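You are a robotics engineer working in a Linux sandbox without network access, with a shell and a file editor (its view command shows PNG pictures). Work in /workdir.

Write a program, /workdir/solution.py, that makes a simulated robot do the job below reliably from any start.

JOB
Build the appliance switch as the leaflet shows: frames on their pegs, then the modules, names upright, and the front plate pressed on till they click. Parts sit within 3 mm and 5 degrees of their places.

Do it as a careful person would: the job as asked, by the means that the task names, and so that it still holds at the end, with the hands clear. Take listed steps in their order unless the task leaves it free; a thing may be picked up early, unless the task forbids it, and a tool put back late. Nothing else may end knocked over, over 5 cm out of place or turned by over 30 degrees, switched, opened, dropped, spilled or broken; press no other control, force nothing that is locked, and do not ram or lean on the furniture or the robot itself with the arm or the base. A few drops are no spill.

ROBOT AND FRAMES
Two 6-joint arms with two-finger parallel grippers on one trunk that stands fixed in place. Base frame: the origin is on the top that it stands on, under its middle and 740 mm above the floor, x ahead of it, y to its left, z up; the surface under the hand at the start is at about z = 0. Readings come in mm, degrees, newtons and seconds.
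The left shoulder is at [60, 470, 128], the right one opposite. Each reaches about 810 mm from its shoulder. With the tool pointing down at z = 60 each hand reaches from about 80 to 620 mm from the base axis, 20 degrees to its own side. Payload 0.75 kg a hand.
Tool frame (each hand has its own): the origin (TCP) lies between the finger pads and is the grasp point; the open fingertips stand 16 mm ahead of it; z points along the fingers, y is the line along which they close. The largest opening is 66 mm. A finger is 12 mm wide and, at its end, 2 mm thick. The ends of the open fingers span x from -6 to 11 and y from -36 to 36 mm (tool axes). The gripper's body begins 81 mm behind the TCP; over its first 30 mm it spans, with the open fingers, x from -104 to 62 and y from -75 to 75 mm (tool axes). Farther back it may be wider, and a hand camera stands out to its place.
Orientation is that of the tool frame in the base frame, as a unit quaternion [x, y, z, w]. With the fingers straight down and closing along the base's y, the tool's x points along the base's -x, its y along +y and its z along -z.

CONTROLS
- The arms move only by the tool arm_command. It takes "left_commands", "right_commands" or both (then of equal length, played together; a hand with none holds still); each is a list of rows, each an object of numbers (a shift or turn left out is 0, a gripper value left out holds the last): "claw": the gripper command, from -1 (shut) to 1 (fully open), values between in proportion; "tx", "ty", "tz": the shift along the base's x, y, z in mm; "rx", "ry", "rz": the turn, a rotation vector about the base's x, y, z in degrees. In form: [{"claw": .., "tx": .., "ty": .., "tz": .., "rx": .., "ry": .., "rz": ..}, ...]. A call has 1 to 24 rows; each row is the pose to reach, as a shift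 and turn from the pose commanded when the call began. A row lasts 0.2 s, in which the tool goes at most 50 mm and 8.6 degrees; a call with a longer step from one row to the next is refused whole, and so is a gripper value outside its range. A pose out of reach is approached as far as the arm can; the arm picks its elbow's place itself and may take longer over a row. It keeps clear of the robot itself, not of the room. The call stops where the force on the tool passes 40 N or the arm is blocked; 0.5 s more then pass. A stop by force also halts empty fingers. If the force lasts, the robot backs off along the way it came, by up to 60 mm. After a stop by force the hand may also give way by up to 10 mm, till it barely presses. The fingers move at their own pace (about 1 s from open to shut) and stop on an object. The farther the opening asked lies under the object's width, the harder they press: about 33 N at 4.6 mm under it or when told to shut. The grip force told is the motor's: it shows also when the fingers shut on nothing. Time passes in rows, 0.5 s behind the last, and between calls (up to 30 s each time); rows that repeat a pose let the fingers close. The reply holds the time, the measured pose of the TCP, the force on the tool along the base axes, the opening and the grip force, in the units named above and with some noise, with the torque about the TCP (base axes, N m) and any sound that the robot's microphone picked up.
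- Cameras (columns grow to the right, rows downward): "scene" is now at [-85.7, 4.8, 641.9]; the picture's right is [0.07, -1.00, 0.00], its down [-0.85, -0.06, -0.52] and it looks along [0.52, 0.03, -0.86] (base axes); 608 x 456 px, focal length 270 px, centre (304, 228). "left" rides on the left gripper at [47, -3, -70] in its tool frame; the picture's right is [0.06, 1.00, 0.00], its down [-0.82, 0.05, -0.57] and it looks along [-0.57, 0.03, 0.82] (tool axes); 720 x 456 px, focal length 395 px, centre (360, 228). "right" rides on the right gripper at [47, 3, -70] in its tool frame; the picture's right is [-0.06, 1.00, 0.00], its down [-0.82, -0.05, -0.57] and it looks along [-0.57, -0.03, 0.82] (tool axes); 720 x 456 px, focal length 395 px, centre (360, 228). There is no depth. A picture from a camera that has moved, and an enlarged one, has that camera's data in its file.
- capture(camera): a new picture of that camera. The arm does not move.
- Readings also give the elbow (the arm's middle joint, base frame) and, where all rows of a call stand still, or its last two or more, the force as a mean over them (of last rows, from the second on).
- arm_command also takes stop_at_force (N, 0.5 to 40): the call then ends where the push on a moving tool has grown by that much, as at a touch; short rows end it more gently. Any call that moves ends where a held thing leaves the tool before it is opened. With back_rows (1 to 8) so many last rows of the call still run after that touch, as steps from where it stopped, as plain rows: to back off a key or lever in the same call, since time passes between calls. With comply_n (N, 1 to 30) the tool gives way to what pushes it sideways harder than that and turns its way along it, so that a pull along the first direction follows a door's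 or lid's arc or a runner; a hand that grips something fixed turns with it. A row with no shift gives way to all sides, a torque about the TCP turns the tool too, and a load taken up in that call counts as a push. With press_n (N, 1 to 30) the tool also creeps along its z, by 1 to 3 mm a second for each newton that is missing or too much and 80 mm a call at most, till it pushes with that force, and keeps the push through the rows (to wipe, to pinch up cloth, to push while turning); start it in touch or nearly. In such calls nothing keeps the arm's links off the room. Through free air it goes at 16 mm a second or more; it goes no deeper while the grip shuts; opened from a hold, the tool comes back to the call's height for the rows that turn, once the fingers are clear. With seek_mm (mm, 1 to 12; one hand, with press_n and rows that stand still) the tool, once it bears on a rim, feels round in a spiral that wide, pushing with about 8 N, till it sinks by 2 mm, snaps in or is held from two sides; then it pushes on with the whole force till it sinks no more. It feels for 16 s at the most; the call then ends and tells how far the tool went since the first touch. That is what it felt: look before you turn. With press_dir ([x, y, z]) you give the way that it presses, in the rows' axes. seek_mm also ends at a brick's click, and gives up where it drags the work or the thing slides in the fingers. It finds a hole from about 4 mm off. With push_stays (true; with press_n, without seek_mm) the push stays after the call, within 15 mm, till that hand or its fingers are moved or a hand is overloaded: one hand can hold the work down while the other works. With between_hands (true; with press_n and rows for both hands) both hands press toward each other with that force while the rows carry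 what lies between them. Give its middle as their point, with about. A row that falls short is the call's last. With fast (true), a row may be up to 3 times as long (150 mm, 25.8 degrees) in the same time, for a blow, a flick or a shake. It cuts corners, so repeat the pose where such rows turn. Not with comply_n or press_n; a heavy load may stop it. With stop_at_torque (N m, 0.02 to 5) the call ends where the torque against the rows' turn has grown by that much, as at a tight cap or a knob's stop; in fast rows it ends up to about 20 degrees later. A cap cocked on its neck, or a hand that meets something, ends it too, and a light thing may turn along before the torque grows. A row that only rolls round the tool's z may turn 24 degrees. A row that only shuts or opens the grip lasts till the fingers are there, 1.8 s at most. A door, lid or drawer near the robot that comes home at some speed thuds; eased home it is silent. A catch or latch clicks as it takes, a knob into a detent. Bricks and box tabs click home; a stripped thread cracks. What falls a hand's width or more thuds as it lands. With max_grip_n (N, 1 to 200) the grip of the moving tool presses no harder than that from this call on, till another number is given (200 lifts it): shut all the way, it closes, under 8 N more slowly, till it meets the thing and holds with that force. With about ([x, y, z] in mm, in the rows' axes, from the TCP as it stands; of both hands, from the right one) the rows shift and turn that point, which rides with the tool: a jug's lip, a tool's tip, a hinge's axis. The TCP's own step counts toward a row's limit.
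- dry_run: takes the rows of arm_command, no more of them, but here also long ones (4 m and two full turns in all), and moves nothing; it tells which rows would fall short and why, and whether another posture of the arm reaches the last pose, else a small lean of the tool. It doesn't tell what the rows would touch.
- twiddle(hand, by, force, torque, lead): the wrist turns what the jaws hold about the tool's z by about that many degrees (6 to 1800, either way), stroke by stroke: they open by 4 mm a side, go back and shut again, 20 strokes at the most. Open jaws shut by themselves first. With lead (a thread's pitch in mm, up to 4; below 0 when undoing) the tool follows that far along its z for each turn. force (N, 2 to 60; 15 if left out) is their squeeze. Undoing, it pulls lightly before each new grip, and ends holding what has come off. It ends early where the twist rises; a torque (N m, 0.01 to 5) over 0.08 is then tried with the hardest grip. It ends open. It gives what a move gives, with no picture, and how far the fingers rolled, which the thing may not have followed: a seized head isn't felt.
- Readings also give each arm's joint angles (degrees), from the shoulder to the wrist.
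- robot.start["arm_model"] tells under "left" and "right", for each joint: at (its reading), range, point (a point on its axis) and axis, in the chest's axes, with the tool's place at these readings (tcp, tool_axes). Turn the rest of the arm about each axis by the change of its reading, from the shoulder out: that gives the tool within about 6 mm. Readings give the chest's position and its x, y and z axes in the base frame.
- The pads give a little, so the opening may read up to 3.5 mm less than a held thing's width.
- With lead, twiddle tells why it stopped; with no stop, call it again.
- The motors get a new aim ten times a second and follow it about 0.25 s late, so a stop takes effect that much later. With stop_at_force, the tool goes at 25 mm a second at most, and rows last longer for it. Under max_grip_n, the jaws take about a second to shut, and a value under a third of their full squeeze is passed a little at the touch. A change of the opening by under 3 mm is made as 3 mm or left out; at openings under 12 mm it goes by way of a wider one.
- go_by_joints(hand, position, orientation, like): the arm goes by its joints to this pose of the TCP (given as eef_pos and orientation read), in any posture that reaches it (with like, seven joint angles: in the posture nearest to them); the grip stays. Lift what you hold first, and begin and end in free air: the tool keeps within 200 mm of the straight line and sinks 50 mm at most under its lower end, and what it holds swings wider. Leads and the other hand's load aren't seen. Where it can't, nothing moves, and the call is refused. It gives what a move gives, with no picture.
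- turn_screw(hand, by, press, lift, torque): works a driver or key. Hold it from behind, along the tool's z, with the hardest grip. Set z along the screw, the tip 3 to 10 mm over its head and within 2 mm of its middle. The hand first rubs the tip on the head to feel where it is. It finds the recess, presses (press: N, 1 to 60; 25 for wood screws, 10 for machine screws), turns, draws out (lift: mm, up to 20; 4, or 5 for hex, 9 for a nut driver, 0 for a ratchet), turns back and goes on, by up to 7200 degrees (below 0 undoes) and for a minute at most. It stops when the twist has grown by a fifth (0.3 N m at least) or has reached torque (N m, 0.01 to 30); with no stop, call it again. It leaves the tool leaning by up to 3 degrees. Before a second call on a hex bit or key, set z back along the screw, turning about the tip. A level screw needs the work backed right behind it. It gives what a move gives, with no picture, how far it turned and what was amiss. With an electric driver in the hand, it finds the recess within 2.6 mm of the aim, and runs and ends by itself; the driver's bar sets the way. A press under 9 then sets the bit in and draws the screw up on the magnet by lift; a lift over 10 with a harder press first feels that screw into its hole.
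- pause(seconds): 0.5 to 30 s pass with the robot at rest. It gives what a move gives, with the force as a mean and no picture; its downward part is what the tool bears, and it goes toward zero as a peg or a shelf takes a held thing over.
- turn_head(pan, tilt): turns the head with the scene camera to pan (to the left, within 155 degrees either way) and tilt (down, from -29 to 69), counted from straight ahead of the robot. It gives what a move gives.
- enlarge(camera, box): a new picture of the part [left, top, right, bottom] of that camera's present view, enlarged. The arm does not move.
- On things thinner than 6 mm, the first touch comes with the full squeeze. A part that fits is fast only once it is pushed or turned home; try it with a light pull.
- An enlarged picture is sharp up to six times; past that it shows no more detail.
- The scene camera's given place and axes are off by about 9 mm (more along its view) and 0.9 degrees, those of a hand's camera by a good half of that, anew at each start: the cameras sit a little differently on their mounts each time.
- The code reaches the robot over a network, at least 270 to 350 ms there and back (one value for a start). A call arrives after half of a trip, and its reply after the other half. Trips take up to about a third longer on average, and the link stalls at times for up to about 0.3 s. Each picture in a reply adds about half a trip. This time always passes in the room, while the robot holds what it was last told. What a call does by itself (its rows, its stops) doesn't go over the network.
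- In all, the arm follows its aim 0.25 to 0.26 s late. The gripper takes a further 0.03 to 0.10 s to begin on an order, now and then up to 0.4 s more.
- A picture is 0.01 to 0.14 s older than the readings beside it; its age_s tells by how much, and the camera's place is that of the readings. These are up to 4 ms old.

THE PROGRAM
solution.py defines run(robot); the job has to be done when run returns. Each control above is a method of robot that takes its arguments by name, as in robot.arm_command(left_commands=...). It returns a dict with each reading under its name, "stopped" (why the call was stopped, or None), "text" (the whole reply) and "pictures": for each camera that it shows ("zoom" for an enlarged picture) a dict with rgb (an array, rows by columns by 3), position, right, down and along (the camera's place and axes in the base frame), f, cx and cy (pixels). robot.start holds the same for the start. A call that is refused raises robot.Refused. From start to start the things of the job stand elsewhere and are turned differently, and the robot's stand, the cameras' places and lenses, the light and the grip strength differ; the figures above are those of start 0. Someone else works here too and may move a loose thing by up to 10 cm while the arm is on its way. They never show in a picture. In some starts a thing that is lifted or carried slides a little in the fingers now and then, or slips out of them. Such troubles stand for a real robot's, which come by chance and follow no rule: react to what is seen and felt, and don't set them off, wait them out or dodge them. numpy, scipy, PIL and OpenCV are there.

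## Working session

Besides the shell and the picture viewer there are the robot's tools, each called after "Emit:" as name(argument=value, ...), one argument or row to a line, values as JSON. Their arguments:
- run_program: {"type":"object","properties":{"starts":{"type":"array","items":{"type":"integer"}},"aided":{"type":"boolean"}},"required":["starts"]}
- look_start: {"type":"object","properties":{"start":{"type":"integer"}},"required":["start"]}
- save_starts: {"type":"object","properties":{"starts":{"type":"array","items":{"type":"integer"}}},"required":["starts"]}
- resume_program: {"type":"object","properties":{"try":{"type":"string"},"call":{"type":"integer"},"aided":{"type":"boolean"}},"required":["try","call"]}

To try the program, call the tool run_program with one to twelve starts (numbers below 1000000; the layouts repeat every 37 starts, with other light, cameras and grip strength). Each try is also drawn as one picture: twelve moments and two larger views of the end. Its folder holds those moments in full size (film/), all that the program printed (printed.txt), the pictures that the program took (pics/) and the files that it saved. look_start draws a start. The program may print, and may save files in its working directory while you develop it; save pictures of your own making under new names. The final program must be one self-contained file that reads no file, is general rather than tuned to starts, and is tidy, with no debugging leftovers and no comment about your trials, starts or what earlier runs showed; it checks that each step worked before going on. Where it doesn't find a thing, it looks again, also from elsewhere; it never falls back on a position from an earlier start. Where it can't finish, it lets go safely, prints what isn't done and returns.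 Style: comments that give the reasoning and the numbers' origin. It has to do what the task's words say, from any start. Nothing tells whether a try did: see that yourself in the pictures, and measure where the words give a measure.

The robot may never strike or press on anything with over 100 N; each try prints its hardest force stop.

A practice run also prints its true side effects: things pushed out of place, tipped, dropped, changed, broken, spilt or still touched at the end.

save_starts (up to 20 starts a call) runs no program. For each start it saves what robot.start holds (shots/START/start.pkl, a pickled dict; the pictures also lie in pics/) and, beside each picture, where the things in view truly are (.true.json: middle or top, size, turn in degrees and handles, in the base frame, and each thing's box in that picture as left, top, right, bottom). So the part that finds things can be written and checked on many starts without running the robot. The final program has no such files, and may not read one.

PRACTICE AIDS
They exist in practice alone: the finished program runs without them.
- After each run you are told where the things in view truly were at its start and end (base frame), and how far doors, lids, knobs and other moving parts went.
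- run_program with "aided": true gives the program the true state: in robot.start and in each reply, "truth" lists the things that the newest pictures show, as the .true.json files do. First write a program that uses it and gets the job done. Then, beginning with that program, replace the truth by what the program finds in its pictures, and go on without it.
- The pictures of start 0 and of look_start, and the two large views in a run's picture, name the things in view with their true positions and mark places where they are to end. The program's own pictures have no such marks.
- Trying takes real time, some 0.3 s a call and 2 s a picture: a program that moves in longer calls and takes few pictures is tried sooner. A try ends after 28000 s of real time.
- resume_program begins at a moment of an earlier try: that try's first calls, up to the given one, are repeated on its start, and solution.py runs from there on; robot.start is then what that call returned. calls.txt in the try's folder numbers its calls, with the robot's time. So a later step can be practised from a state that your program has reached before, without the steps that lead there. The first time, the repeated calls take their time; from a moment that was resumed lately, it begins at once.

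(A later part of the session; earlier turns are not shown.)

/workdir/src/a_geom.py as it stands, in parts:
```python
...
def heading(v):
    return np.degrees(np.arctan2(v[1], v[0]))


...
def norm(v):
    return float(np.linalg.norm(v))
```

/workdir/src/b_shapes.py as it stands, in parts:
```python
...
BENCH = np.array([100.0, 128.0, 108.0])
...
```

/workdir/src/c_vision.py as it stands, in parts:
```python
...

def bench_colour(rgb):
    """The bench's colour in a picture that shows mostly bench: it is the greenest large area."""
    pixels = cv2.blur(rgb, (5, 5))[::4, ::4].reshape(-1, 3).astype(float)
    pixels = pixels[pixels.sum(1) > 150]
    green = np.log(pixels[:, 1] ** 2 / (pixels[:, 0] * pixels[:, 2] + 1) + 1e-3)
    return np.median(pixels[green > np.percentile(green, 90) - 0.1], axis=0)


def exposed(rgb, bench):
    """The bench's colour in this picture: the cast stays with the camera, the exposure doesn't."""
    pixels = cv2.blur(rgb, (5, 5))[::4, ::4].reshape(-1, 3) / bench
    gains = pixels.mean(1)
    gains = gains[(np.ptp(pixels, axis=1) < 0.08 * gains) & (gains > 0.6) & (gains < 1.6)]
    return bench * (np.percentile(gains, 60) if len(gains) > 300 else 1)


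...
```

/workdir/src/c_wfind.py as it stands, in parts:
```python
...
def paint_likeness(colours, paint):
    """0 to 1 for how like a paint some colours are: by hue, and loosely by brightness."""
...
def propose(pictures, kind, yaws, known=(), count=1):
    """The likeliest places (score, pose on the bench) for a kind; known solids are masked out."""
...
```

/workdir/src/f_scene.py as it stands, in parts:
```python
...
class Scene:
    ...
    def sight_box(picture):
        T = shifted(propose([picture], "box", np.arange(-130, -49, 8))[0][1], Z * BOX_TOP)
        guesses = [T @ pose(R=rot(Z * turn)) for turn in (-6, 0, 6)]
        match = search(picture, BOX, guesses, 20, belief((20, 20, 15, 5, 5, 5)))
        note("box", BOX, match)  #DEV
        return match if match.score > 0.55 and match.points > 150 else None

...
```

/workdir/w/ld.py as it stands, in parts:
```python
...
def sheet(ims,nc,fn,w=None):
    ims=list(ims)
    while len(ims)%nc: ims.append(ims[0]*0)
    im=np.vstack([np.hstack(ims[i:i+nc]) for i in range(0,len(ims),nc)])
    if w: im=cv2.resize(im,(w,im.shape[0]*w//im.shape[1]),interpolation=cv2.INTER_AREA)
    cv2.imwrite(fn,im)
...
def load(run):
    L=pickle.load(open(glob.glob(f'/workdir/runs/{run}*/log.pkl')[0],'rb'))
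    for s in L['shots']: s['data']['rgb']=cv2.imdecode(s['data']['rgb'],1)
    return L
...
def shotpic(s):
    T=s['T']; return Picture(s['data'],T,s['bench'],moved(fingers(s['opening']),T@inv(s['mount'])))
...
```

Emit:
run_program(
  starts=[1,4,5,9,14,28,30,34],
  aided=true,
)

```text
start 1: the program ran to its end; ended at 98 s after 45 calls; force stops 0; side effects: none; picture: runs/013_start1/film.png
truly, at the start (base frame, mm): grid frame middle [136.0, 190.0, 4.0], turned -91.0 degrees; grid frame middle [429.0, 266.0, 4.0], turned -82.0 degrees; red switch module middle [400.0, -241.0, 20.0], turned -88.0 degrees; fuse module middle [114.0, -25.0, 12.0], turned 117.0 degrees; black switch module middle [323.0, -117.0, 12.0], turned -78.0 degrees; fuse module middle [166.0, -121.0, 18.0], turned -110.0 degrees; blue switch module middle [331.0, -318.0, 12.0], turned -36.0 degrees; fuse module middle [213.0, -248.0, 18.0], turned -83.0 degrees; green switch module middle [409.0, -100.0, 20.0], turned -103.0 degrees; fuse module middle [175.0, -335.0, 12.0], turned -151.0 degrees; brass front plate middle [331.0, 490.0, 8.0], turned -83.0 degrees; grid switch leaflet middle [551.0, -31.0, 133.0], turned -92.0 degrees
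truly, at the end (base frame, mm): grid frame middle [136.0, 190.0, 4.0], turned -91.0 degrees; grid frame middle [429.0, 266.0, 4.0], turned -82.0 degrees; red switch module middle [400.0, -241.0, 20.0], turned -88.0 degrees; fuse module middle [114.0, -25.0, 12.0], turned 117.0 degrees; black switch module middle [323.0, -117.0, 12.0], turned -78.0 degrees; fuse module middle [166.0, -121.0, 18.0], turned -110.0 degrees; blue switch module middle [331.0, -318.0, 12.0], turned -36.0 degrees; fuse module middle [213.0, -248.0, 18.0], turned -83.0 degrees; green switch module middle [409.0, -100.0, 20.0], turned -103.0 degrees; fuse module middle [175.0, -335.0, 12.0], turned -151.0 degrees; brass front plate middle [331.0, 490.0, 8.0], turned -83.0 degrees
box [291.29  39.51  46.  ] -89.92539405315732 worst 1.6810837495044781 [-0.37 -0.24  0.    1.7  -0.65 -0.89  0.    0.05 -0.02  0.44 -0.43  0.  ] [-0.21 -0.44 -0.13  1.44 -1.01 -2.9  -0.    0.14 -0.07 -2.06 -1.05  0.  ]
[ 114.34 -239.91  242.9 ] [ 69.55 -20.9  109.39   7.31  96.44  72.86]
[ 233.95 -242.65  242.95] [47.52 -9.09 98.53  6.19 99.06 50.77]
[ 308.24 -241.71  249.5 ] [42.79 -3.77 90.9  -1.4  94.39 45.45]
[ 347.15 -241.62  264.19] [ 44.43  -5.4   91.24 -12.03  84.96  47.56]
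[114.14 121.02 242.49] [76.14  0.2  87.87  7.93 94.96 77.35]
[231.77 121.26 244.46] [ 59.9    9.5   75.6    6.72 100.97  61.21]
[307.99 120.47 250.12] [54.96 14.52 66.91 -1.59 99.36 55.45]
[345.62 120.6  263.12] [ 56.37  13.16  67.58 -13.69  91.8   56.  ]
[112.21 411.15 240.67] [ 34.74 -49.09 126.04   4.18 111.61  37.03]
[231.91 409.46 244.3 ] [ 16.93 -26.81 113.49   0.96 104.    17.72]
[307.05 410.88 249.51] [ 13.51 -19.27 105.96  -1.29  94.58  13.75]
[345.38 410.89 264.13] [ 14.51 -21.89 106.64  -5.31  81.53  15.42]

start 4: the program ran to its end; ended at 109 s after 48 calls; force stops 0; side effects: none; picture: runs/013_start4/film.png
truly, at the start (base frame, mm): grid frame middle [106.0, 280.0, 4.0], turned -89.0 degrees; grid frame middle [319.0, 282.0, 12.0], turned -91.0 degrees; red switch module middle [320.0, -204.0, 20.0], turned -74.0 degrees; fuse module middle [184.0, -65.0, 12.0], turned -156.0 degrees; black switch module middle [312.0, -44.0, 20.0], turned -102.0 degrees; fuse module middle [194.0, -129.0, 18.0], turned -62.0 degrees; blue switch module middle [405.0, -250.0, 20.0], turned -127.0 degrees; fuse module middle [106.0, -126.0, 18.0], turned -68.0 degrees; green switch module middle [333.0, -141.0, 20.0], turned -84.0 degrees; fuse module middle [152.0, -242.0, 18.0], turned -123.0 degrees; brass front plate middle [382.0, 532.0, 8.0], turned -18.0 degrees; grid switch leaflet middle [496.0, 35.0, 133.0], turned -85.0 degrees; insulating tape middle [590.0, -410.0, 10.0], turned -90.0 degrees
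truly, at the end (base frame, mm): grid frame middle [106.0, 280.0, 4.0], turned -89.0 degrees; grid frame middle [319.0, 282.0, 12.0], turned -91.0 degrees; red switch module middle [320.0, -204.0, 20.0], turned -74.0 degrees; fuse module middle [184.0, -65.0, 12.0], turned -156.0 degrees; black switch module middle [312.0, -44.0, 20.0], turned -102.0 degrees; fuse module middle [194.0, -129.0, 18.0], turned -62.0 degrees; blue switch module middle [405.0, -250.0, 20.0], turned -127.0 degrees; fuse module middle [106.0, -126.0, 18.0], turned -68.0 degrees; green switch module middle [333.0, -141.0, 20.0], turned -84.0 degrees; fuse module middle [152.0, -242.0, 18.0], turned -123.0 degrees; brass front plate middle [382.0, 532.0, 8.0], turned -18.0 degrees; insulating tape middle [590.0, -410.0, 10.0], turned -90.0 degrees
box [239.17  88.75  46.  ] -89.45314121323955 worst 1.1615348350274701 [-2.41 -0.46  0.29  5.93  0.53  0.3  -0.    0.1   0.06 -0.3   0.01  0.  ] [ 0.5   0.06 -0.07 -0.48 -0.77  3.41 -0.    0.21 -0.07 -1.58 -0.22  0.  ]
[ 117.26 -244.11  242.78] [ 67.6  -22.03 109.88   9.47  96.34  65.36]
[ 233.97 -244.42  244.72] [46.64 -9.7  98.23  8.01 99.4  44.14]
[ 308.81 -243.29  252.3 ] [41.92 -4.38 90.4   0.33 94.69 39.  ]
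[ 346.4  -245.29  267.79] [43.14 -6.3  90.82 -9.64 85.55 40.39]
[111.74 122.46 250.22] [78.54  0.18 86.31  3.65 95.29 76.65]
[229.22 124.85 249.76] [ 61.78   8.75  75.55   2.93 100.28  60.22]
[304.53 122.39 258.87] [57.31 14.33 65.42 -5.97 99.85 54.53]
[341.67 123.54 267.35] [ 58.69  12.37  67.83 -18.07  90.92  54.77]
[110.95 415.16 250.97] [ 35.36 -48.92 123.72  -0.2  112.73  34.77]
[228.31 413.68 247.24] [ 18.14 -27.3  113.13  -3.38 103.83  15.64]
[303.85 413.72 256.55] [ 15.18 -19.97 105.05  -5.64  94.45  12.62]
[342.34 412.83 268.89] [ 16.13 -22.12 105.71  -9.24  81.52  13.35]

start 5: the program ran to its end; ended at 97 s after 45 calls; force stops 0; side effects: none; picture: runs/013_start5/film.png
truly, at the start (base frame, mm): grid frame middle [211.0, 198.0, 12.0], turned -91.0 degrees; grid frame middle [295.0, 215.0, 12.0], turned -90.0 degrees; red switch module middle [274.0, -302.0, 20.0], turned -79.0 degrees; fuse module middle [186.0, -169.0, 18.0], turned -71.0 degrees; black switch module middle [297.0, -184.0, 20.0], turned -73.0 degrees; fuse module middle [89.0, -98.0, 18.0], turned -104.0 degrees; blue switch module middle [374.0, -349.0, 20.0], turned -57.0 degrees; fuse module middle [207.0, -264.0, 12.0], turned 77.0 degrees; green switch module middle [281.0, -232.0, 20.0], turned -90.0 degrees; fuse module middle [99.0, -305.0, 18.0], turned -54.0 degrees; brass front plate middle [307.0, 397.0, 8.0], turned 23.0 degrees; grid switch leaflet middle [467.0, -77.0, 133.0], turned -97.0 degrees
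truly, at the end (base frame, mm): grid frame middle [211.0, 198.0, 12.0], turned -91.0 degrees; grid frame middle [295.0, 215.0, 12.0], turned -90.0 degrees; red switch module middle [274.0, -302.0, 20.0], turned -79.0 degrees; fuse module middle [186.0, -169.0, 18.0], turned -71.0 degrees; black switch module middle [297.0, -184.0, 20.0], turned -73.0 degrees; fuse module middle [89.0, -98.0, 18.0], turned -104.0 degrees; blue switch module middle [374.0, -349.0, 20.0], turned -57.0 degrees; fuse module middle [207.0, -264.0, 12.0], turned 77.0 degrees; green switch module middle [281.0, -232.0, 20.0], turned -90.0 degrees; fuse module middle [99.0, -305.0, 18.0], turned -54.0 degrees; brass front plate middle [307.0, 397.0, 8.0], turned 23.0 degrees; insulating tape middle [590.0, -510.0, 10.0], turned -90.0 degrees; grid switch leaflet middle [467.0, -77.0, 133.0], turned -97.0 degrees
box [229.51 -10.08  46.  ] -89.50112376503849 worst 0.894583224233728 [ 0.18  0.09 -0.18 -0.2   2.69  0.35 -0.    0.03 -0.04 -1.47 -0.13  0.  ] [ 1.58  0.23 -0.39 -2.13  1.34  1.65  0.    0.07 -0.09 -0.63 -0.15  0.  ]
[ 113.45 -250.24  239.7 ] [ 66.81 -23.57 111.92  11.16  93.84  67.29]
[ 231.   -251.12  238.58] [ 45.12 -11.17 101.11   9.57  96.1   45.66]
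[ 305.68 -248.7   244.51] [40.33 -5.57 93.44  2.3  91.14 40.18]
[ 347.73 -250.42  257.51] [41.32 -7.16 93.99 -8.05 81.07 41.77]
[116.48 122.16 230.75] [75.29 -0.15 90.32  9.57 89.64 75.71]
[233.48 118.51 231.7 ] [58.95  9.57 77.77  9.32 95.21 59.62]
[312.44 119.69 239.78] [54.06 14.74 68.31  0.15 94.45 53.91]
[355.87 118.92 253.78] [ 54.95  13.98  68.01 -11.92  86.75  54.06]
[116.69 408.6  233.3 ] [ 34.31 -48.61 127.38   5.81 106.45  35.33]
[234.34 411.28 230.17] [ 15.53 -26.81 116.17   2.91  98.01  15.46]
[311.72 410.07 236.82] [ 13.27 -18.9  107.98   0.12  88.57  13.13]
[353.4  409.92 254.84] [ 13.78 -20.82 107.46  -3.44  76.18  13.86]

start 9: the program ran to its end; ended at 100 s after 45 calls; force stops 0; side effects: none; picture: runs/013_start9/film.png
truly, at the start (base frame, mm): grid frame middle [240.0, 251.0, 12.0], turned -94.0 degrees; grid frame middle [426.0, 283.0, 4.0], turned -129.0 degrees; red switch module middle [334.0, -254.0, 12.0], turned 38.0 degrees; fuse module middle [131.0, -88.0, 18.0], turned -52.0 degrees; black switch module middle [330.0, -111.0, 20.0], turned -86.0 degrees; fuse module middle [228.0, -192.0, 18.0], turned -93.0 degrees; blue switch module middle [409.0, -303.0, 20.0], turned -118.0 degrees; fuse module middle [130.0, -187.0, 18.0], turned -126.0 degrees; green switch module middle [357.0, -158.0, 20.0], turned -92.0 degrees; fuse module middle [229.0, -319.0, 18.0], turned -58.0 degrees; brass front plate middle [275.0, 460.0, 8.0], turned -12.0 degrees; grid switch leaflet middle [518.0, -24.0, 133.0], turned -97.0 degrees
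truly, at the end (base frame, mm): grid frame middle [240.0, 251.0, 12.0], turned -94.0 degrees; grid frame middle [426.0, 283.0, 4.0], turned -129.0 degrees; red switch module middle [334.0, -254.0, 12.0], turned 38.0 degrees; fuse module middle [131.0, -88.0, 18.0], turned -52.0 degrees; black switch module middle [330.0, -111.0, 20.0], turned -86.0 degrees; fuse module middle [228.0, -192.0, 18.0], turned -93.0 degrees; blue switch module middle [409.0, -303.0, 20.0], turned -118.0 degrees; fuse module middle [130.0, -187.0, 18.0], turned -126.0 degrees; green switch module middle [357.0, -158.0, 20.0], turned -92.0 degrees; fuse module middle [229.0, -319.0, 18.0], turned -58.0 degrees; brass front plate middle [275.0, 460.0, 8.0], turned -12.0 degrees
box [292.58  38.77  46.  ] -89.84553723191048 worst 1.2798735546761282 [-0.39 -0.19 -0.42  1.99 -0.28  3.05 -0.    0.08 -0.12 -0.42 -0.25 -0.  ] [ 1.02  0.19 -0.13 -2.26 -1.6   1.59  0.    0.07 -0.02 -0.46  0.11  0.  ]
[ 115.6  -250.51  236.66] [ 67.04 -23.37 112.08  11.05  96.33  66.99]
[ 233.59 -250.08  236.58] [ 45.54 -10.85 100.89   9.55  98.42  45.23]
[ 308.71 -249.4   243.86] [40.5  -5.14 92.86  2.35 94.06 39.94]
[ 348.44 -249.51  259.14] [41.8  -6.85 93.07 -7.72 84.4  41.8 ]
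[116.55 129.08 242.27] [75.6  -1.11 89.84  7.35 94.64 72.49]
[234.84 130.11 243.6 ] [ 58.78   8.29  77.8    6.57 100.33  56.63]
[311.65 127.39 250.86] [53.91 13.69 68.32 -1.6  98.79 50.56]
[349.81 128.79 265.33] [ 55.4   12.09  69.08 -14.04  91.04  50.76]
[116.28 418.97 243.18] [ 30.04 -49.08 126.     3.12 112.24  28.13]
[235.52 418.28 243.39] [ 14.21 -26.55 113.93   0.46 103.62  11.14]
[311.49 419.38 250.41] [ 11.6  -19.02 105.99  -1.76  94.08   8.21]
[349.52 418.41 265.63] [ 12.54 -21.43 106.39  -5.03  81.32   9.32]

start 14: the program crashed; ended at 39 s after 15 calls; force stops 0; side effects: none; picture: runs/013_start14/film.png
truly, at the start (base frame, mm): grid frame middle [145.0, 178.0, 4.0], turned -118.0 degrees; grid frame middle [321.0, 265.0, 12.0], turned -90.0 degrees; red switch module middle [435.0, -256.0, 20.0], turned -60.0 degrees; fuse module middle [283.0, -99.0, 18.0], turned -92.0 degrees; black switch module middle [363.0, -114.0, 20.0], turned -110.0 degrees; fuse module middle [268.0, -152.0, 18.0], turned -80.0 degrees; blue switch module middle [353.0, -334.0, 12.0], turned 54.0 degrees; fuse module middle [161.0, -118.0, 12.0], turned 78.0 degrees; green switch module middle [409.0, -179.0, 12.0], turned 19.0 degrees; fuse module middle [266.0, -207.0, 18.0], turned -54.0 degrees; brass front plate middle [370.0, 467.0, 8.0], turned -37.0 degrees; grid switch leaflet middle [531.0, 122.0, 133.0], turned -83.0 degrees
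truly, at the end (base frame, mm): grid frame middle [145.0, 178.0, 4.0], turned -118.0 degrees; grid frame middle [321.0, 265.0, 12.0], turned -90.0 degrees; red switch module middle [435.0, -256.0, 20.0], turned -60.0 degrees; fuse module middle [283.0, -99.0, 18.0], turned -92.0 degrees; black switch module middle [363.0, -114.0, 20.0], turned -110.0 degrees; fuse module middle [268.0, -152.0, 18.0], turned -80.0 degrees; blue switch module middle [353.0, -334.0, 12.0], turned 54.0 degrees; fuse module middle [161.0, -118.0, 12.0], turned 78.0 degrees; green switch module middle [409.0, -179.0, 12.0], turned 19.0 degrees; fuse module middle [266.0, -207.0, 18.0], turned -54.0 degrees; brass front plate middle [370.0, 467.0, 8.0], turned -37.0 degrees; grid switch leaflet middle [531.0, 122.0, 133.0], turned -83.0 degrees
Traceback (most recent call last):
  File "solution.py", line 975, in run
    S=Scene(robot); S.find_box()
                    ~~~~~~~~~~^^
  File "solution.py", line 956, in find_box
    raise Trouble("the %s camera does not make out the box" % arm.name)
<run_path>.Trouble: the left camera does not make out the box

start 28: the program ran to its end; ended at 95 s after 44 calls; force stops 0; side effects: none; picture: runs/013_start28/film.png
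truly, at the start (base frame, mm): grid frame middle [95.0, 198.0, 4.0], turned -88.0 degrees; grid frame middle [194.0, 268.0, 11.0], turned -81.0 degrees; red switch module middle [367.0, -301.0, 20.0], turned -79.0 degrees; fuse module middle [115.0, -148.0, 18.0], turned -94.0 degrees; black switch module middle [314.0, -165.0, 20.0], turned -84.0 degrees; fuse module middle [215.0, -240.0, 12.0], turned -72.0 degrees; blue switch module middle [407.0, -376.0, 20.0], turned -85.0 degrees; fuse module middle [286.0, -305.0, 18.0], turned -97.0 degrees; green switch module middle [300.0, -232.0, 12.0], turned 71.0 degrees; fuse module middle [197.0, -311.0, 18.0], turned -94.0 degrees; brass front plate middle [345.0, 428.0, 8.0], turned -79.0 degrees; grid switch leaflet middle [504.0, -22.0, 133.0], turned -87.0 degrees; insulating tape middle [590.0, -510.0, 10.0], turned -90.0 degrees
truly, at the end (base frame, mm): grid frame middle [95.0, 198.0, 4.0], turned -88.0 degrees; grid frame middle [194.0, 268.0, 11.0], turned -81.0 degrees; red switch module middle [367.0, -301.0, 20.0], turned -79.0 degrees; fuse module middle [115.0, -148.0, 18.0], turned -94.0 degrees; black switch module middle [314.0, -165.0, 20.0], turned -84.0 degrees; fuse module middle [215.0, -240.0, 12.0], turned -72.0 degrees; blue switch module middle [407.0, -376.0, 20.0], turned -85.0 degrees; fuse module middle [286.0, -305.0, 18.0], turned -97.0 degrees; green switch module middle [300.0, -232.0, 12.0], turned 71.0 degrees; fuse module middle [197.0, -311.0, 18.0], turned -94.0 degrees; brass front plate middle [345.0, 428.0, 8.0], turned -79.0 degrees; insulating tape middle [590.0, -510.0, 10.0], turned -90.0 degrees
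box [238.42 -10.59  46.  ] -89.6635298533331 worst 1.293441685719779 [-0.97 -0.06 -0.05  1.71  1.81 -0.27 -0.    0.04 -0.01 -1.25 -0.12  0.  ] [ 0.48  0.25 -0.21 -1.55  0.53 -1.2  -0.    0.12 -0.05 -0.53 -0.13  0.  ]
[ 117.76 -254.96  243.23] [ 66.45 -23.84 111.26  10.58  95.95  68.68]
[ 233.28 -254.1   242.62] [ 45.63 -11.43 100.33   8.75  97.6   47.98]
[ 309.61 -253.94  249.83] [40.22 -5.83 92.47  1.85 92.68 41.7 ]
[ 349.31 -252.99  265.28] [41.93 -7.37 92.51 -8.56 82.97 43.93]
[111.04 126.98 248.12] [77.15 -1.12 88.18  7.66 93.4  77.27]
[227.65 124.54 248.46] [60.55  8.41 76.17  7.19 98.92 61.1 ]
[306.26 123.48 254.92] [55.52 14.02 66.49 -1.59 98.05 54.57]
[343.69 124.7  265.9 ] [ 56.93  12.07  68.4  -13.74  89.42  55.29]
[111.46 415.26 248.5 ] [ 33.84 -49.49 124.62   3.91 110.93  34.81]
[230.63 416.29 247.53] [ 15.66 -27.48 113.29   0.87 102.45  15.11]
[305.47 412.38 254.18] [ 14.17 -19.95 105.54  -1.69  92.78  13.37]
[341.08 415.71 267.29] [ 14.38 -22.93 106.76  -5.28  79.92  14.13]

start 30: the program ran to its end; ended at 95 s after 43 calls; force stops 0; side effects: none; picture: runs/013_start30/film.png
truly, at the start (base frame, mm): grid frame middle [259.0, 197.0, 12.0], turned -88.0 degrees; grid frame middle [362.0, 131.0, 12.0], turned -98.0 degrees; red switch module middle [435.0, -325.0, 20.0], turned -109.0 degrees; fuse module middle [249.0, -222.0, 18.0], turned -63.0 degrees; black switch module middle [366.0, -199.0, 12.0], turned 63.0 degrees; fuse module middle [180.0, -301.0, 18.0], turned -88.0 degrees; blue switch module middle [393.0, -411.0, 20.0], turned -52.0 degrees; fuse module middle [267.0, -336.0, 18.0], turned -67.0 degrees; green switch module middle [350.0, -290.0, 12.0], turned -152.0 degrees; fuse module middle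 [261.0, -452.0, 18.0], turned -89.0 degrees; brass front plate middle [281.0, 400.0, 8.0], turned -3.0 degrees; grid switch leaflet middle [558.0, -7.0, 133.0], turned -82.0 degrees; insulating tape middle [640.0, -560.0, 10.0], turned -90.0 degrees
truly, at the end (base frame, mm): grid frame middle [259.0, 197.0, 12.0], turned -88.0 degrees; grid frame middle [362.0, 131.0, 12.0], turned -98.0 degrees; red switch module middle [435.0, -325.0, 20.0], turned -109.0 degrees; fuse module middle [249.0, -222.0, 18.0], turned -63.0 degrees; black switch module middle [366.0, -199.0, 12.0], turned 63.0 degrees; fuse module middle [180.0, -301.0, 18.0], turned -88.0 degrees; blue switch module middle [393.0, -411.0, 20.0], turned -52.0 degrees; fuse module middle [267.0, -336.0, 18.0], turned -67.0 degrees; green switch module middle [350.0, -290.0, 12.0], turned -152.0 degrees; fuse module middle [261.0, -452.0, 18.0], turned -89.0 degrees; brass front plate middle [281.0, 400.0, 8.0], turned -3.0 degrees; valve actuator middle [265.0, 825.0, 26.0], turned -90.0 degrees
box [292.52 -60.37  46.  ] -90.02869994239654 worst 1.1985205713068305 [-0.74  0.01 -0.12  1.53  0.25  3.55  0.    0.07  0.   -0.23 -0.08  0.  ] [-0.87 -0.12 -0.09  1.93  0.27 -0.03 -0.    0.18 -0.03 -0.98 -0.86  0.  ]
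[ 117.44 -248.72  235.42] [ 68.29 -22.65 111.97   7.29  94.19  68.22]
[ 238.16 -245.69  236.44] [47.47 -9.39 99.63  5.21 96.58 46.73]
[ 316.08 -248.33  241.53] [41.53 -3.71 91.92 -1.55 91.93 40.66]
[ 353.62 -246.66  257.3 ] [ 43.47  -5.58  92.27 -11.9   82.19  43.07]
[115.69 124.78 241.34] [76.22 -0.44 88.65  7.92 94.21 72.8 ]
[233.21 120.87 242.55] [59.86  9.29 76.04  7.39 99.56 56.79]
[310.73 123.55 254.19] [54.77 14.36 66.06 -1.36 99.53 50.26]
[346.09 121.71 266.11] [ 56.71  12.69  67.44 -13.72  91.11  51.13]
[114.53 412.13 244.43] [ 33.94 -48.77 125.23   4.21 111.35  31.33]
[232.   412.66 244.3 ] [ 16.39 -26.98 113.59   1.08 103.44  12.82]
[308.95 411.17 250.31] [ 14.01 -19.43 105.83  -1.49  93.46   9.67]
[348.44 412.95 266.74] [ 14.26 -21.59 105.79  -5.    81.05   9.91]

start 34: the program ran to its end; ended at 97 s after 44 calls; force stops 0; side effects: none; picture: runs/013_start34/film.png
truly, at the start (base frame, mm): grid frame middle [164.0, 248.0, 11.0], turned -87.0 degrees; grid frame middle [325.0, 233.0, 9.0], turned -88.0 degrees; red switch module middle [318.0, -253.0, 20.0], turned -68.0 degrees; fuse module middle [129.0, -104.0, 18.0], turned -67.0 degrees; black switch module middle [326.0, -119.0, 12.0], turned -3.0 degrees; fuse module middle [218.0, -119.0, 12.0], turned 84.0 degrees; blue switch module middle [367.0, -333.0, 20.0], turned -113.0 degrees; fuse module middle [273.0, -194.0, 18.0], turned -85.0 degrees; green switch module middle [346.0, -181.0, 20.0], turned -78.0 degrees; fuse module middle [96.0, -180.0, 12.0], turned 11.0 degrees; brass front plate middle [409.0, 497.0, 8.0], turned 168.0 degrees; grid switch leaflet middle [519.0, -43.0, 133.0], turned -97.0 degrees
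truly, at the end (base frame, mm): grid frame middle [164.0, 248.0, 11.0], turned -87.0 degrees; grid frame middle [325.0, 233.0, 9.0], turned -88.0 degrees; red switch module middle [318.0, -253.0, 20.0], turned -68.0 degrees; fuse module middle [129.0, -104.0, 18.0], turned -67.0 degrees; black switch module middle [326.0, -119.0, 12.0], turned -3.0 degrees; fuse module middle [218.0, -119.0, 12.0], turned 84.0 degrees; blue switch module middle [367.0, -333.0, 20.0], turned -113.0 degrees; fuse module middle [273.0, -194.0, 18.0], turned -85.0 degrees; green switch module middle [346.0, -181.0, 20.0], turned -78.0 degrees; fuse module middle [96.0, -180.0, 12.0], turned 11.0 degrees; brass front plate middle [409.0, 497.0, 8.0], turned 168.0 degrees; insulating tape middle [590.0, -460.0, 10.0], turned -90.0 degrees
box [246.91  41.66  46.  ] -90.00256936159357 worst 1.1811158913836817 [ 0.05  0.11 -0.09 -1.   -1.47 -3.64 -0.    0.08 -0.02  0.4   0.14 -0.  ] [-0.8  -0.37 -0.1   3.06 -2.41  3.37 -0.    0.13 -0.03 -1.16 -0.46  0.  ]
[ 116.85 -244.96  249.29] [ 69.   -21.87 108.86   5.86  99.01  65.62]
[ 237.58 -245.88  245.91] [ 47.49  -9.02  97.76   4.07 101.28  44.04]
[ 309.59 -244.54  254.75] [42.84 -3.86 89.88 -2.98 96.91 38.63]
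[ 347.26 -243.28  270.55] [ 44.53  -5.62  90.09 -13.11  87.39  40.25]
[107.08 135.04 245.38] [76.15 -3.   90.77 10.89 95.86 80.58]
[224.93 134.2  245.36] [ 59.38   6.08  79.57   9.42 100.88  63.89]
[301.68 134.41 250.31] [54.06 11.04 71.35  1.28 99.17 57.77]
[340.13 133.93 261.06] [ 55.66   9.54  72.64 -11.18  90.71  58.46]
[107.49 424.94 241.94] [ 29.27 -51.36 126.56   6.02 114.81  34.58]
[225.52 425.67 246.03] [ 12.47 -29.32 114.73   3.2  105.69  16.63]
[301.96 423.09 249.3 ] [ 10.84 -21.23 107.43   1.11  95.37  14.56]
[338.21 424.83 261.66] [ 11.17 -24.01 108.55  -1.86  82.38  14.79]
```

```bash
cd /workdir && cat > w/t15.py <<'E'
exec(open('/workdir/w/ld.py').read())
st=pickle.load(open('/workdir/shots/14/start.pkl','rb'))
P=sorted(glob.glob('/workdir/runs/013_start14/pics/*left.png')); print(P)
ims=[cv2.imread(f) for f in P][:9]
sheet(ims,3,'w/a.png',1500)
for f in P: print(bench_colour(cv2.imread(f)[...,::-1]))
E
python w/t15.py; ls runs/013_start14
```

```text
['/workdir/runs/013_start14/pics/000_left.png', '/workdir/runs/013_start14/pics/004_left.png', '/workdir/runs/013_start14/pics/006_left.png', '/workdir/runs/013_start14/pics/009_left.png', '/workdir/runs/013_start14/pics/012_left.png', '/workdir/runs/013_start14/pics/015_left.png', '/workdir/runs/013_start14/pics/018_left.png', '/workdir/runs/013_start14/pics/021_left.png']
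[116. 128. 105.]
[125. 137. 114.]
[112. 123. 101.]
[115. 135. 113.]
[116. 133. 110.]
[112. 129. 108.]
[128. 145. 122.]
[129. 136. 110.]
calls.txt
film
film.png
log.pkl
pics
printed.txt
solution.py
```

View /workdir/w/a.png

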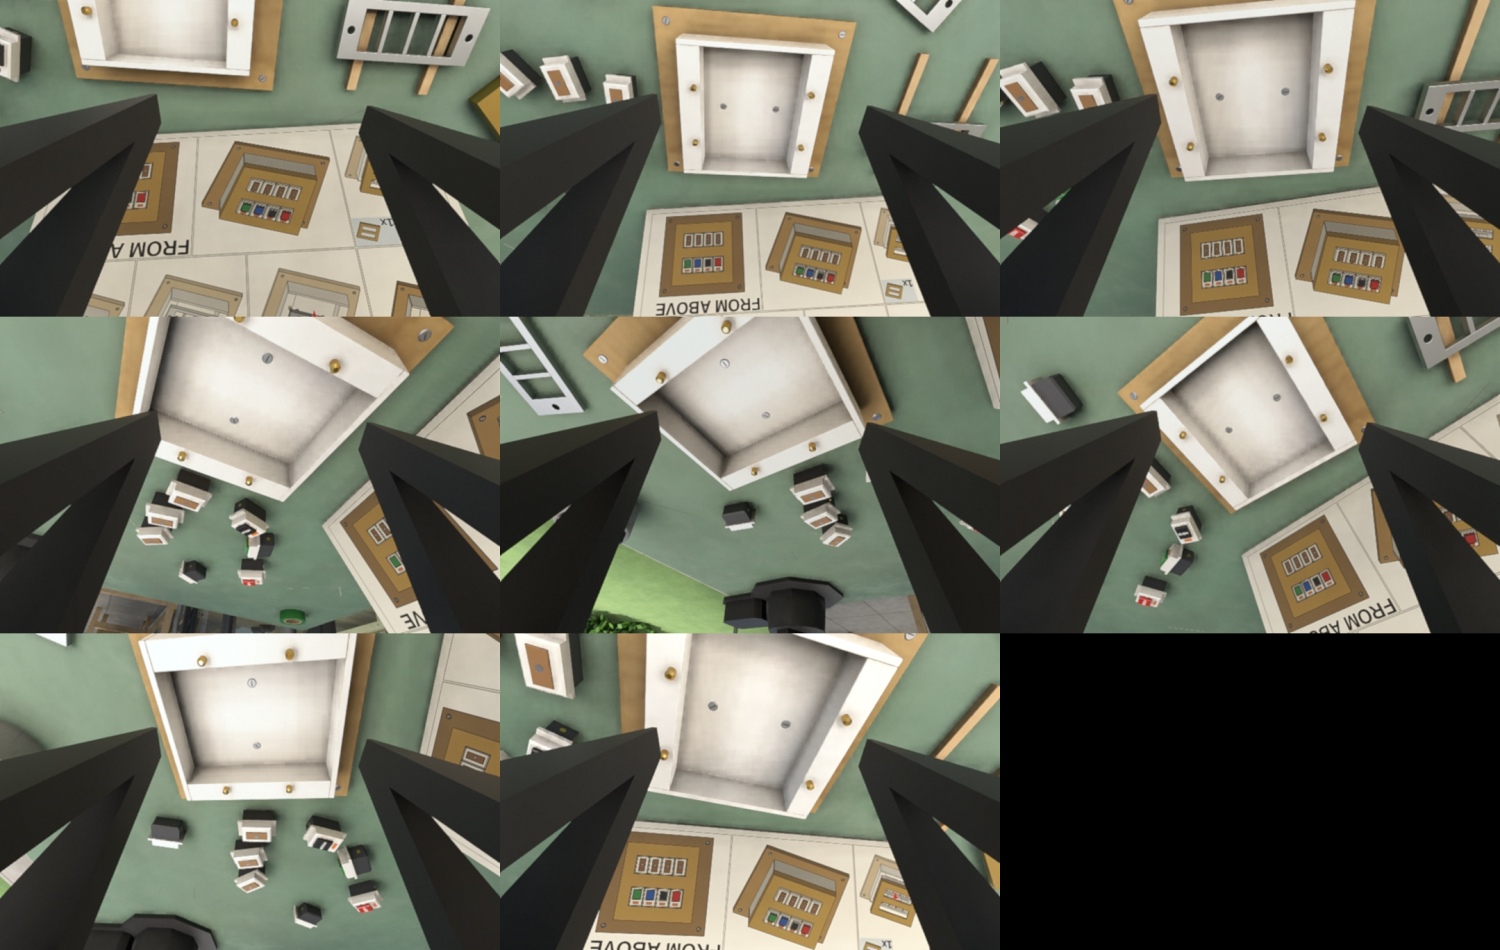

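```bash
cd /workdir && python - <<'E'
s=open('src/c_vision.py').read()
old=s[s.index("def bench_colour"):s.index("def exposed")]
new='''def bench_colour(rgb):
    """The bench's colour in a picture: the commonest hue that a colour cast could make of it."""
    pixels = cv2.blur(rgb, (5, 5))[::4, ::4].reshape(-1, 3).astype(float)
    pixels = pixels[(pixels.min(1) > 45) & (pixels.max(1) < 235)]
    cast_by = np.log(pixels[:, ::2] / pixels[:, 1:2] * BENCH[1] / BENCH[::2])
    bins = np.linspace(-0.3, 0.3, 31)
    counts = np.histogram2d(*cast_by.T, bins=(bins, bins))[0]
    u, v = np.meshgrid(bins[1:] - 0.01, bins[1:] - 0.01, indexing="ij")
    # A cast shifts red against blue a good deal, but both together against green only a little.
    odds = cv2.GaussianBlur(counts, (0, 0), 1) * np.exp(-((u + v) / 0.17) ** 2 - ((u - v) / 0.4) ** 2)
    near = np.linalg.norm(cast_by - (u.flat[odds.argmax()], v.flat[odds.argmax()]), axis=1) < 0.05
    return np.median(pixels[near], axis=0) if near.any() else BENCH


'''
s=s.replace(old,new)
open('src/c_vision.py','w').write(s)
E
cat > w/t15.py <<'E'
exec(open('/workdir/w/ld.py').read())
for r in sorted(glob.glob('/workdir/runs/013*')):
  for h in ('left','right'):
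    P=sorted(glob.glob(r+f'/pics/*{h}.png'))
    C=np.array([bench_colour(cv2.imread(f)[...,::-1].copy()) for f in P]); c=np.log(C[:,::2]/C[:,1:2]*BENCH[1]/BENCH[::2])
    print(r[-8:],h,len(P),np.median(c,0),np.abs(c-np.median(c,0)).max(0),C[:,1].min(),C[:,1].max())
c=[]
for s in range(37):
    st=pickle.load(open(f'/workdir/shots/{s}/start.pkl','rb'))
    for h in ('left','right'): C=bench_colour(st['pictures'][h]['rgb']); c.append(np.log(C[::2]/C[1]*BENCH[1]/BENCH[::2]))
c=np.array(c); print('sum',np.sort(c.sum(1))[[0,3,37,-4,-1]],'diff',np.sort(c[:,0]-c[:,1])[[0,3,37,-4,-1]])
L=load('013_start14'); ims=[]
for s in L['shots']:
    s['bench']=bench_colour(s['data']['rgb']); p=shotpic(s)
    b=propose([p],'box',np.arange(-130,-49,8))[0]; m=Scene.sight_box(p)
    print([round(f[3],2) for f in s['fits']],b[0],b[1][:2,3],heading(b[1][:3,0]),m and (m.score,m.points))
    ims.append(np.dstack([paint_likeness(p.sharp,k) for k in('white','bench','wood')])*255)
sheet(ims,3,'w/a.png',1500)
E
python w/t15.py
```

```text
3_start1 left 13 [0.05 0.04] [0.03 0.01] 99.0 118.0
3_start1 right 8 [0.04 0.06] [0.03 0.01] 100.0 115.0
_start14 left 8 [ 0.1  -0.01] [0.02 0.02] 127.0 147.0
_start14 right 1 [0.09 0.  ] [0. 0.] 129.0 129.0
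_start28 left 13 [ 0.06 -0.04] [0.02 0.02] 106.0 133.0
_start28 right 8 [ 0.04 -0.02] [0.03 0.03] 133.0 156.0
_start30 left 13 [0.07 0.01] [0.01 0.02] 119.0 149.0
_start30 right 8 [0.03 0.06] [0.02 0.03] 125.0 150.0
_start34 left 13 [0.03 0.03] [0.02 0.02] 140.0 174.0
_start34 right 8 [0.06 0.01] [0.02 0.02] 143.0 163.0
3_start4 left 14 [ 0.07 -0.  ] [0.02 0.01] 100.0 122.0
3_start4 right 8 [0.04 0.02] [0.02 0.01] 123.0 147.0
3_start5 left 13 [0.05 0.  ] [0.02 0.01] 111.0 142.0
3_start5 right 8 [0.06 0.02] [0.02 0.02] 118.0 148.0
3_start9 left 13 [ 0.09 -0.06] [0.01 0.01] 104.0 134.0
3_start9 right 8 [ 0.06 -0.07] [0.02 0.02] 104.0 127.0
sum [-0.    0.02  0.07  0.12  0.15] diff [-0.15 -0.04  0.08  0.19  0.33]
[np.float64(0.78)] 0.5456628092838128 [304.  24.] -90.0 (np.float64(0.7868950825037047), 689)
[np.float64(0.08)] 0.4568794458025914 [308.  24.] -90.0 (np.float64(0.8491956474452699), 652)
[np.float64(0.12)] 0.3915698871551233 [304.  28.] -98.0 (np.float64(0.8479441527103904), 554)
[np.float64(0.07)] 0.36459967110321484 [300.  28.] -90.0 (np.float64(0.726379799093983), 576)
[np.float64(0.82)] 0.5312580392703148 [304.  24.] -90.0 (np.float64(0.8261957854068109), 610)
[np.float64(0.02)] 0.37435220103071254 [304.  24.] -90.0 (np.float64(0.8128423452813492), 585)
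[np.float64(0.09)] 0.3947860389298077 [300.  28.] -90.0 (np.float64(0.8243002369610712), 582)[ WARN:0@16.359] global loadsave.cpp:1063 imwrite_ Unsupported depth image for selected encoder is fallbacked to CV_8U.
```

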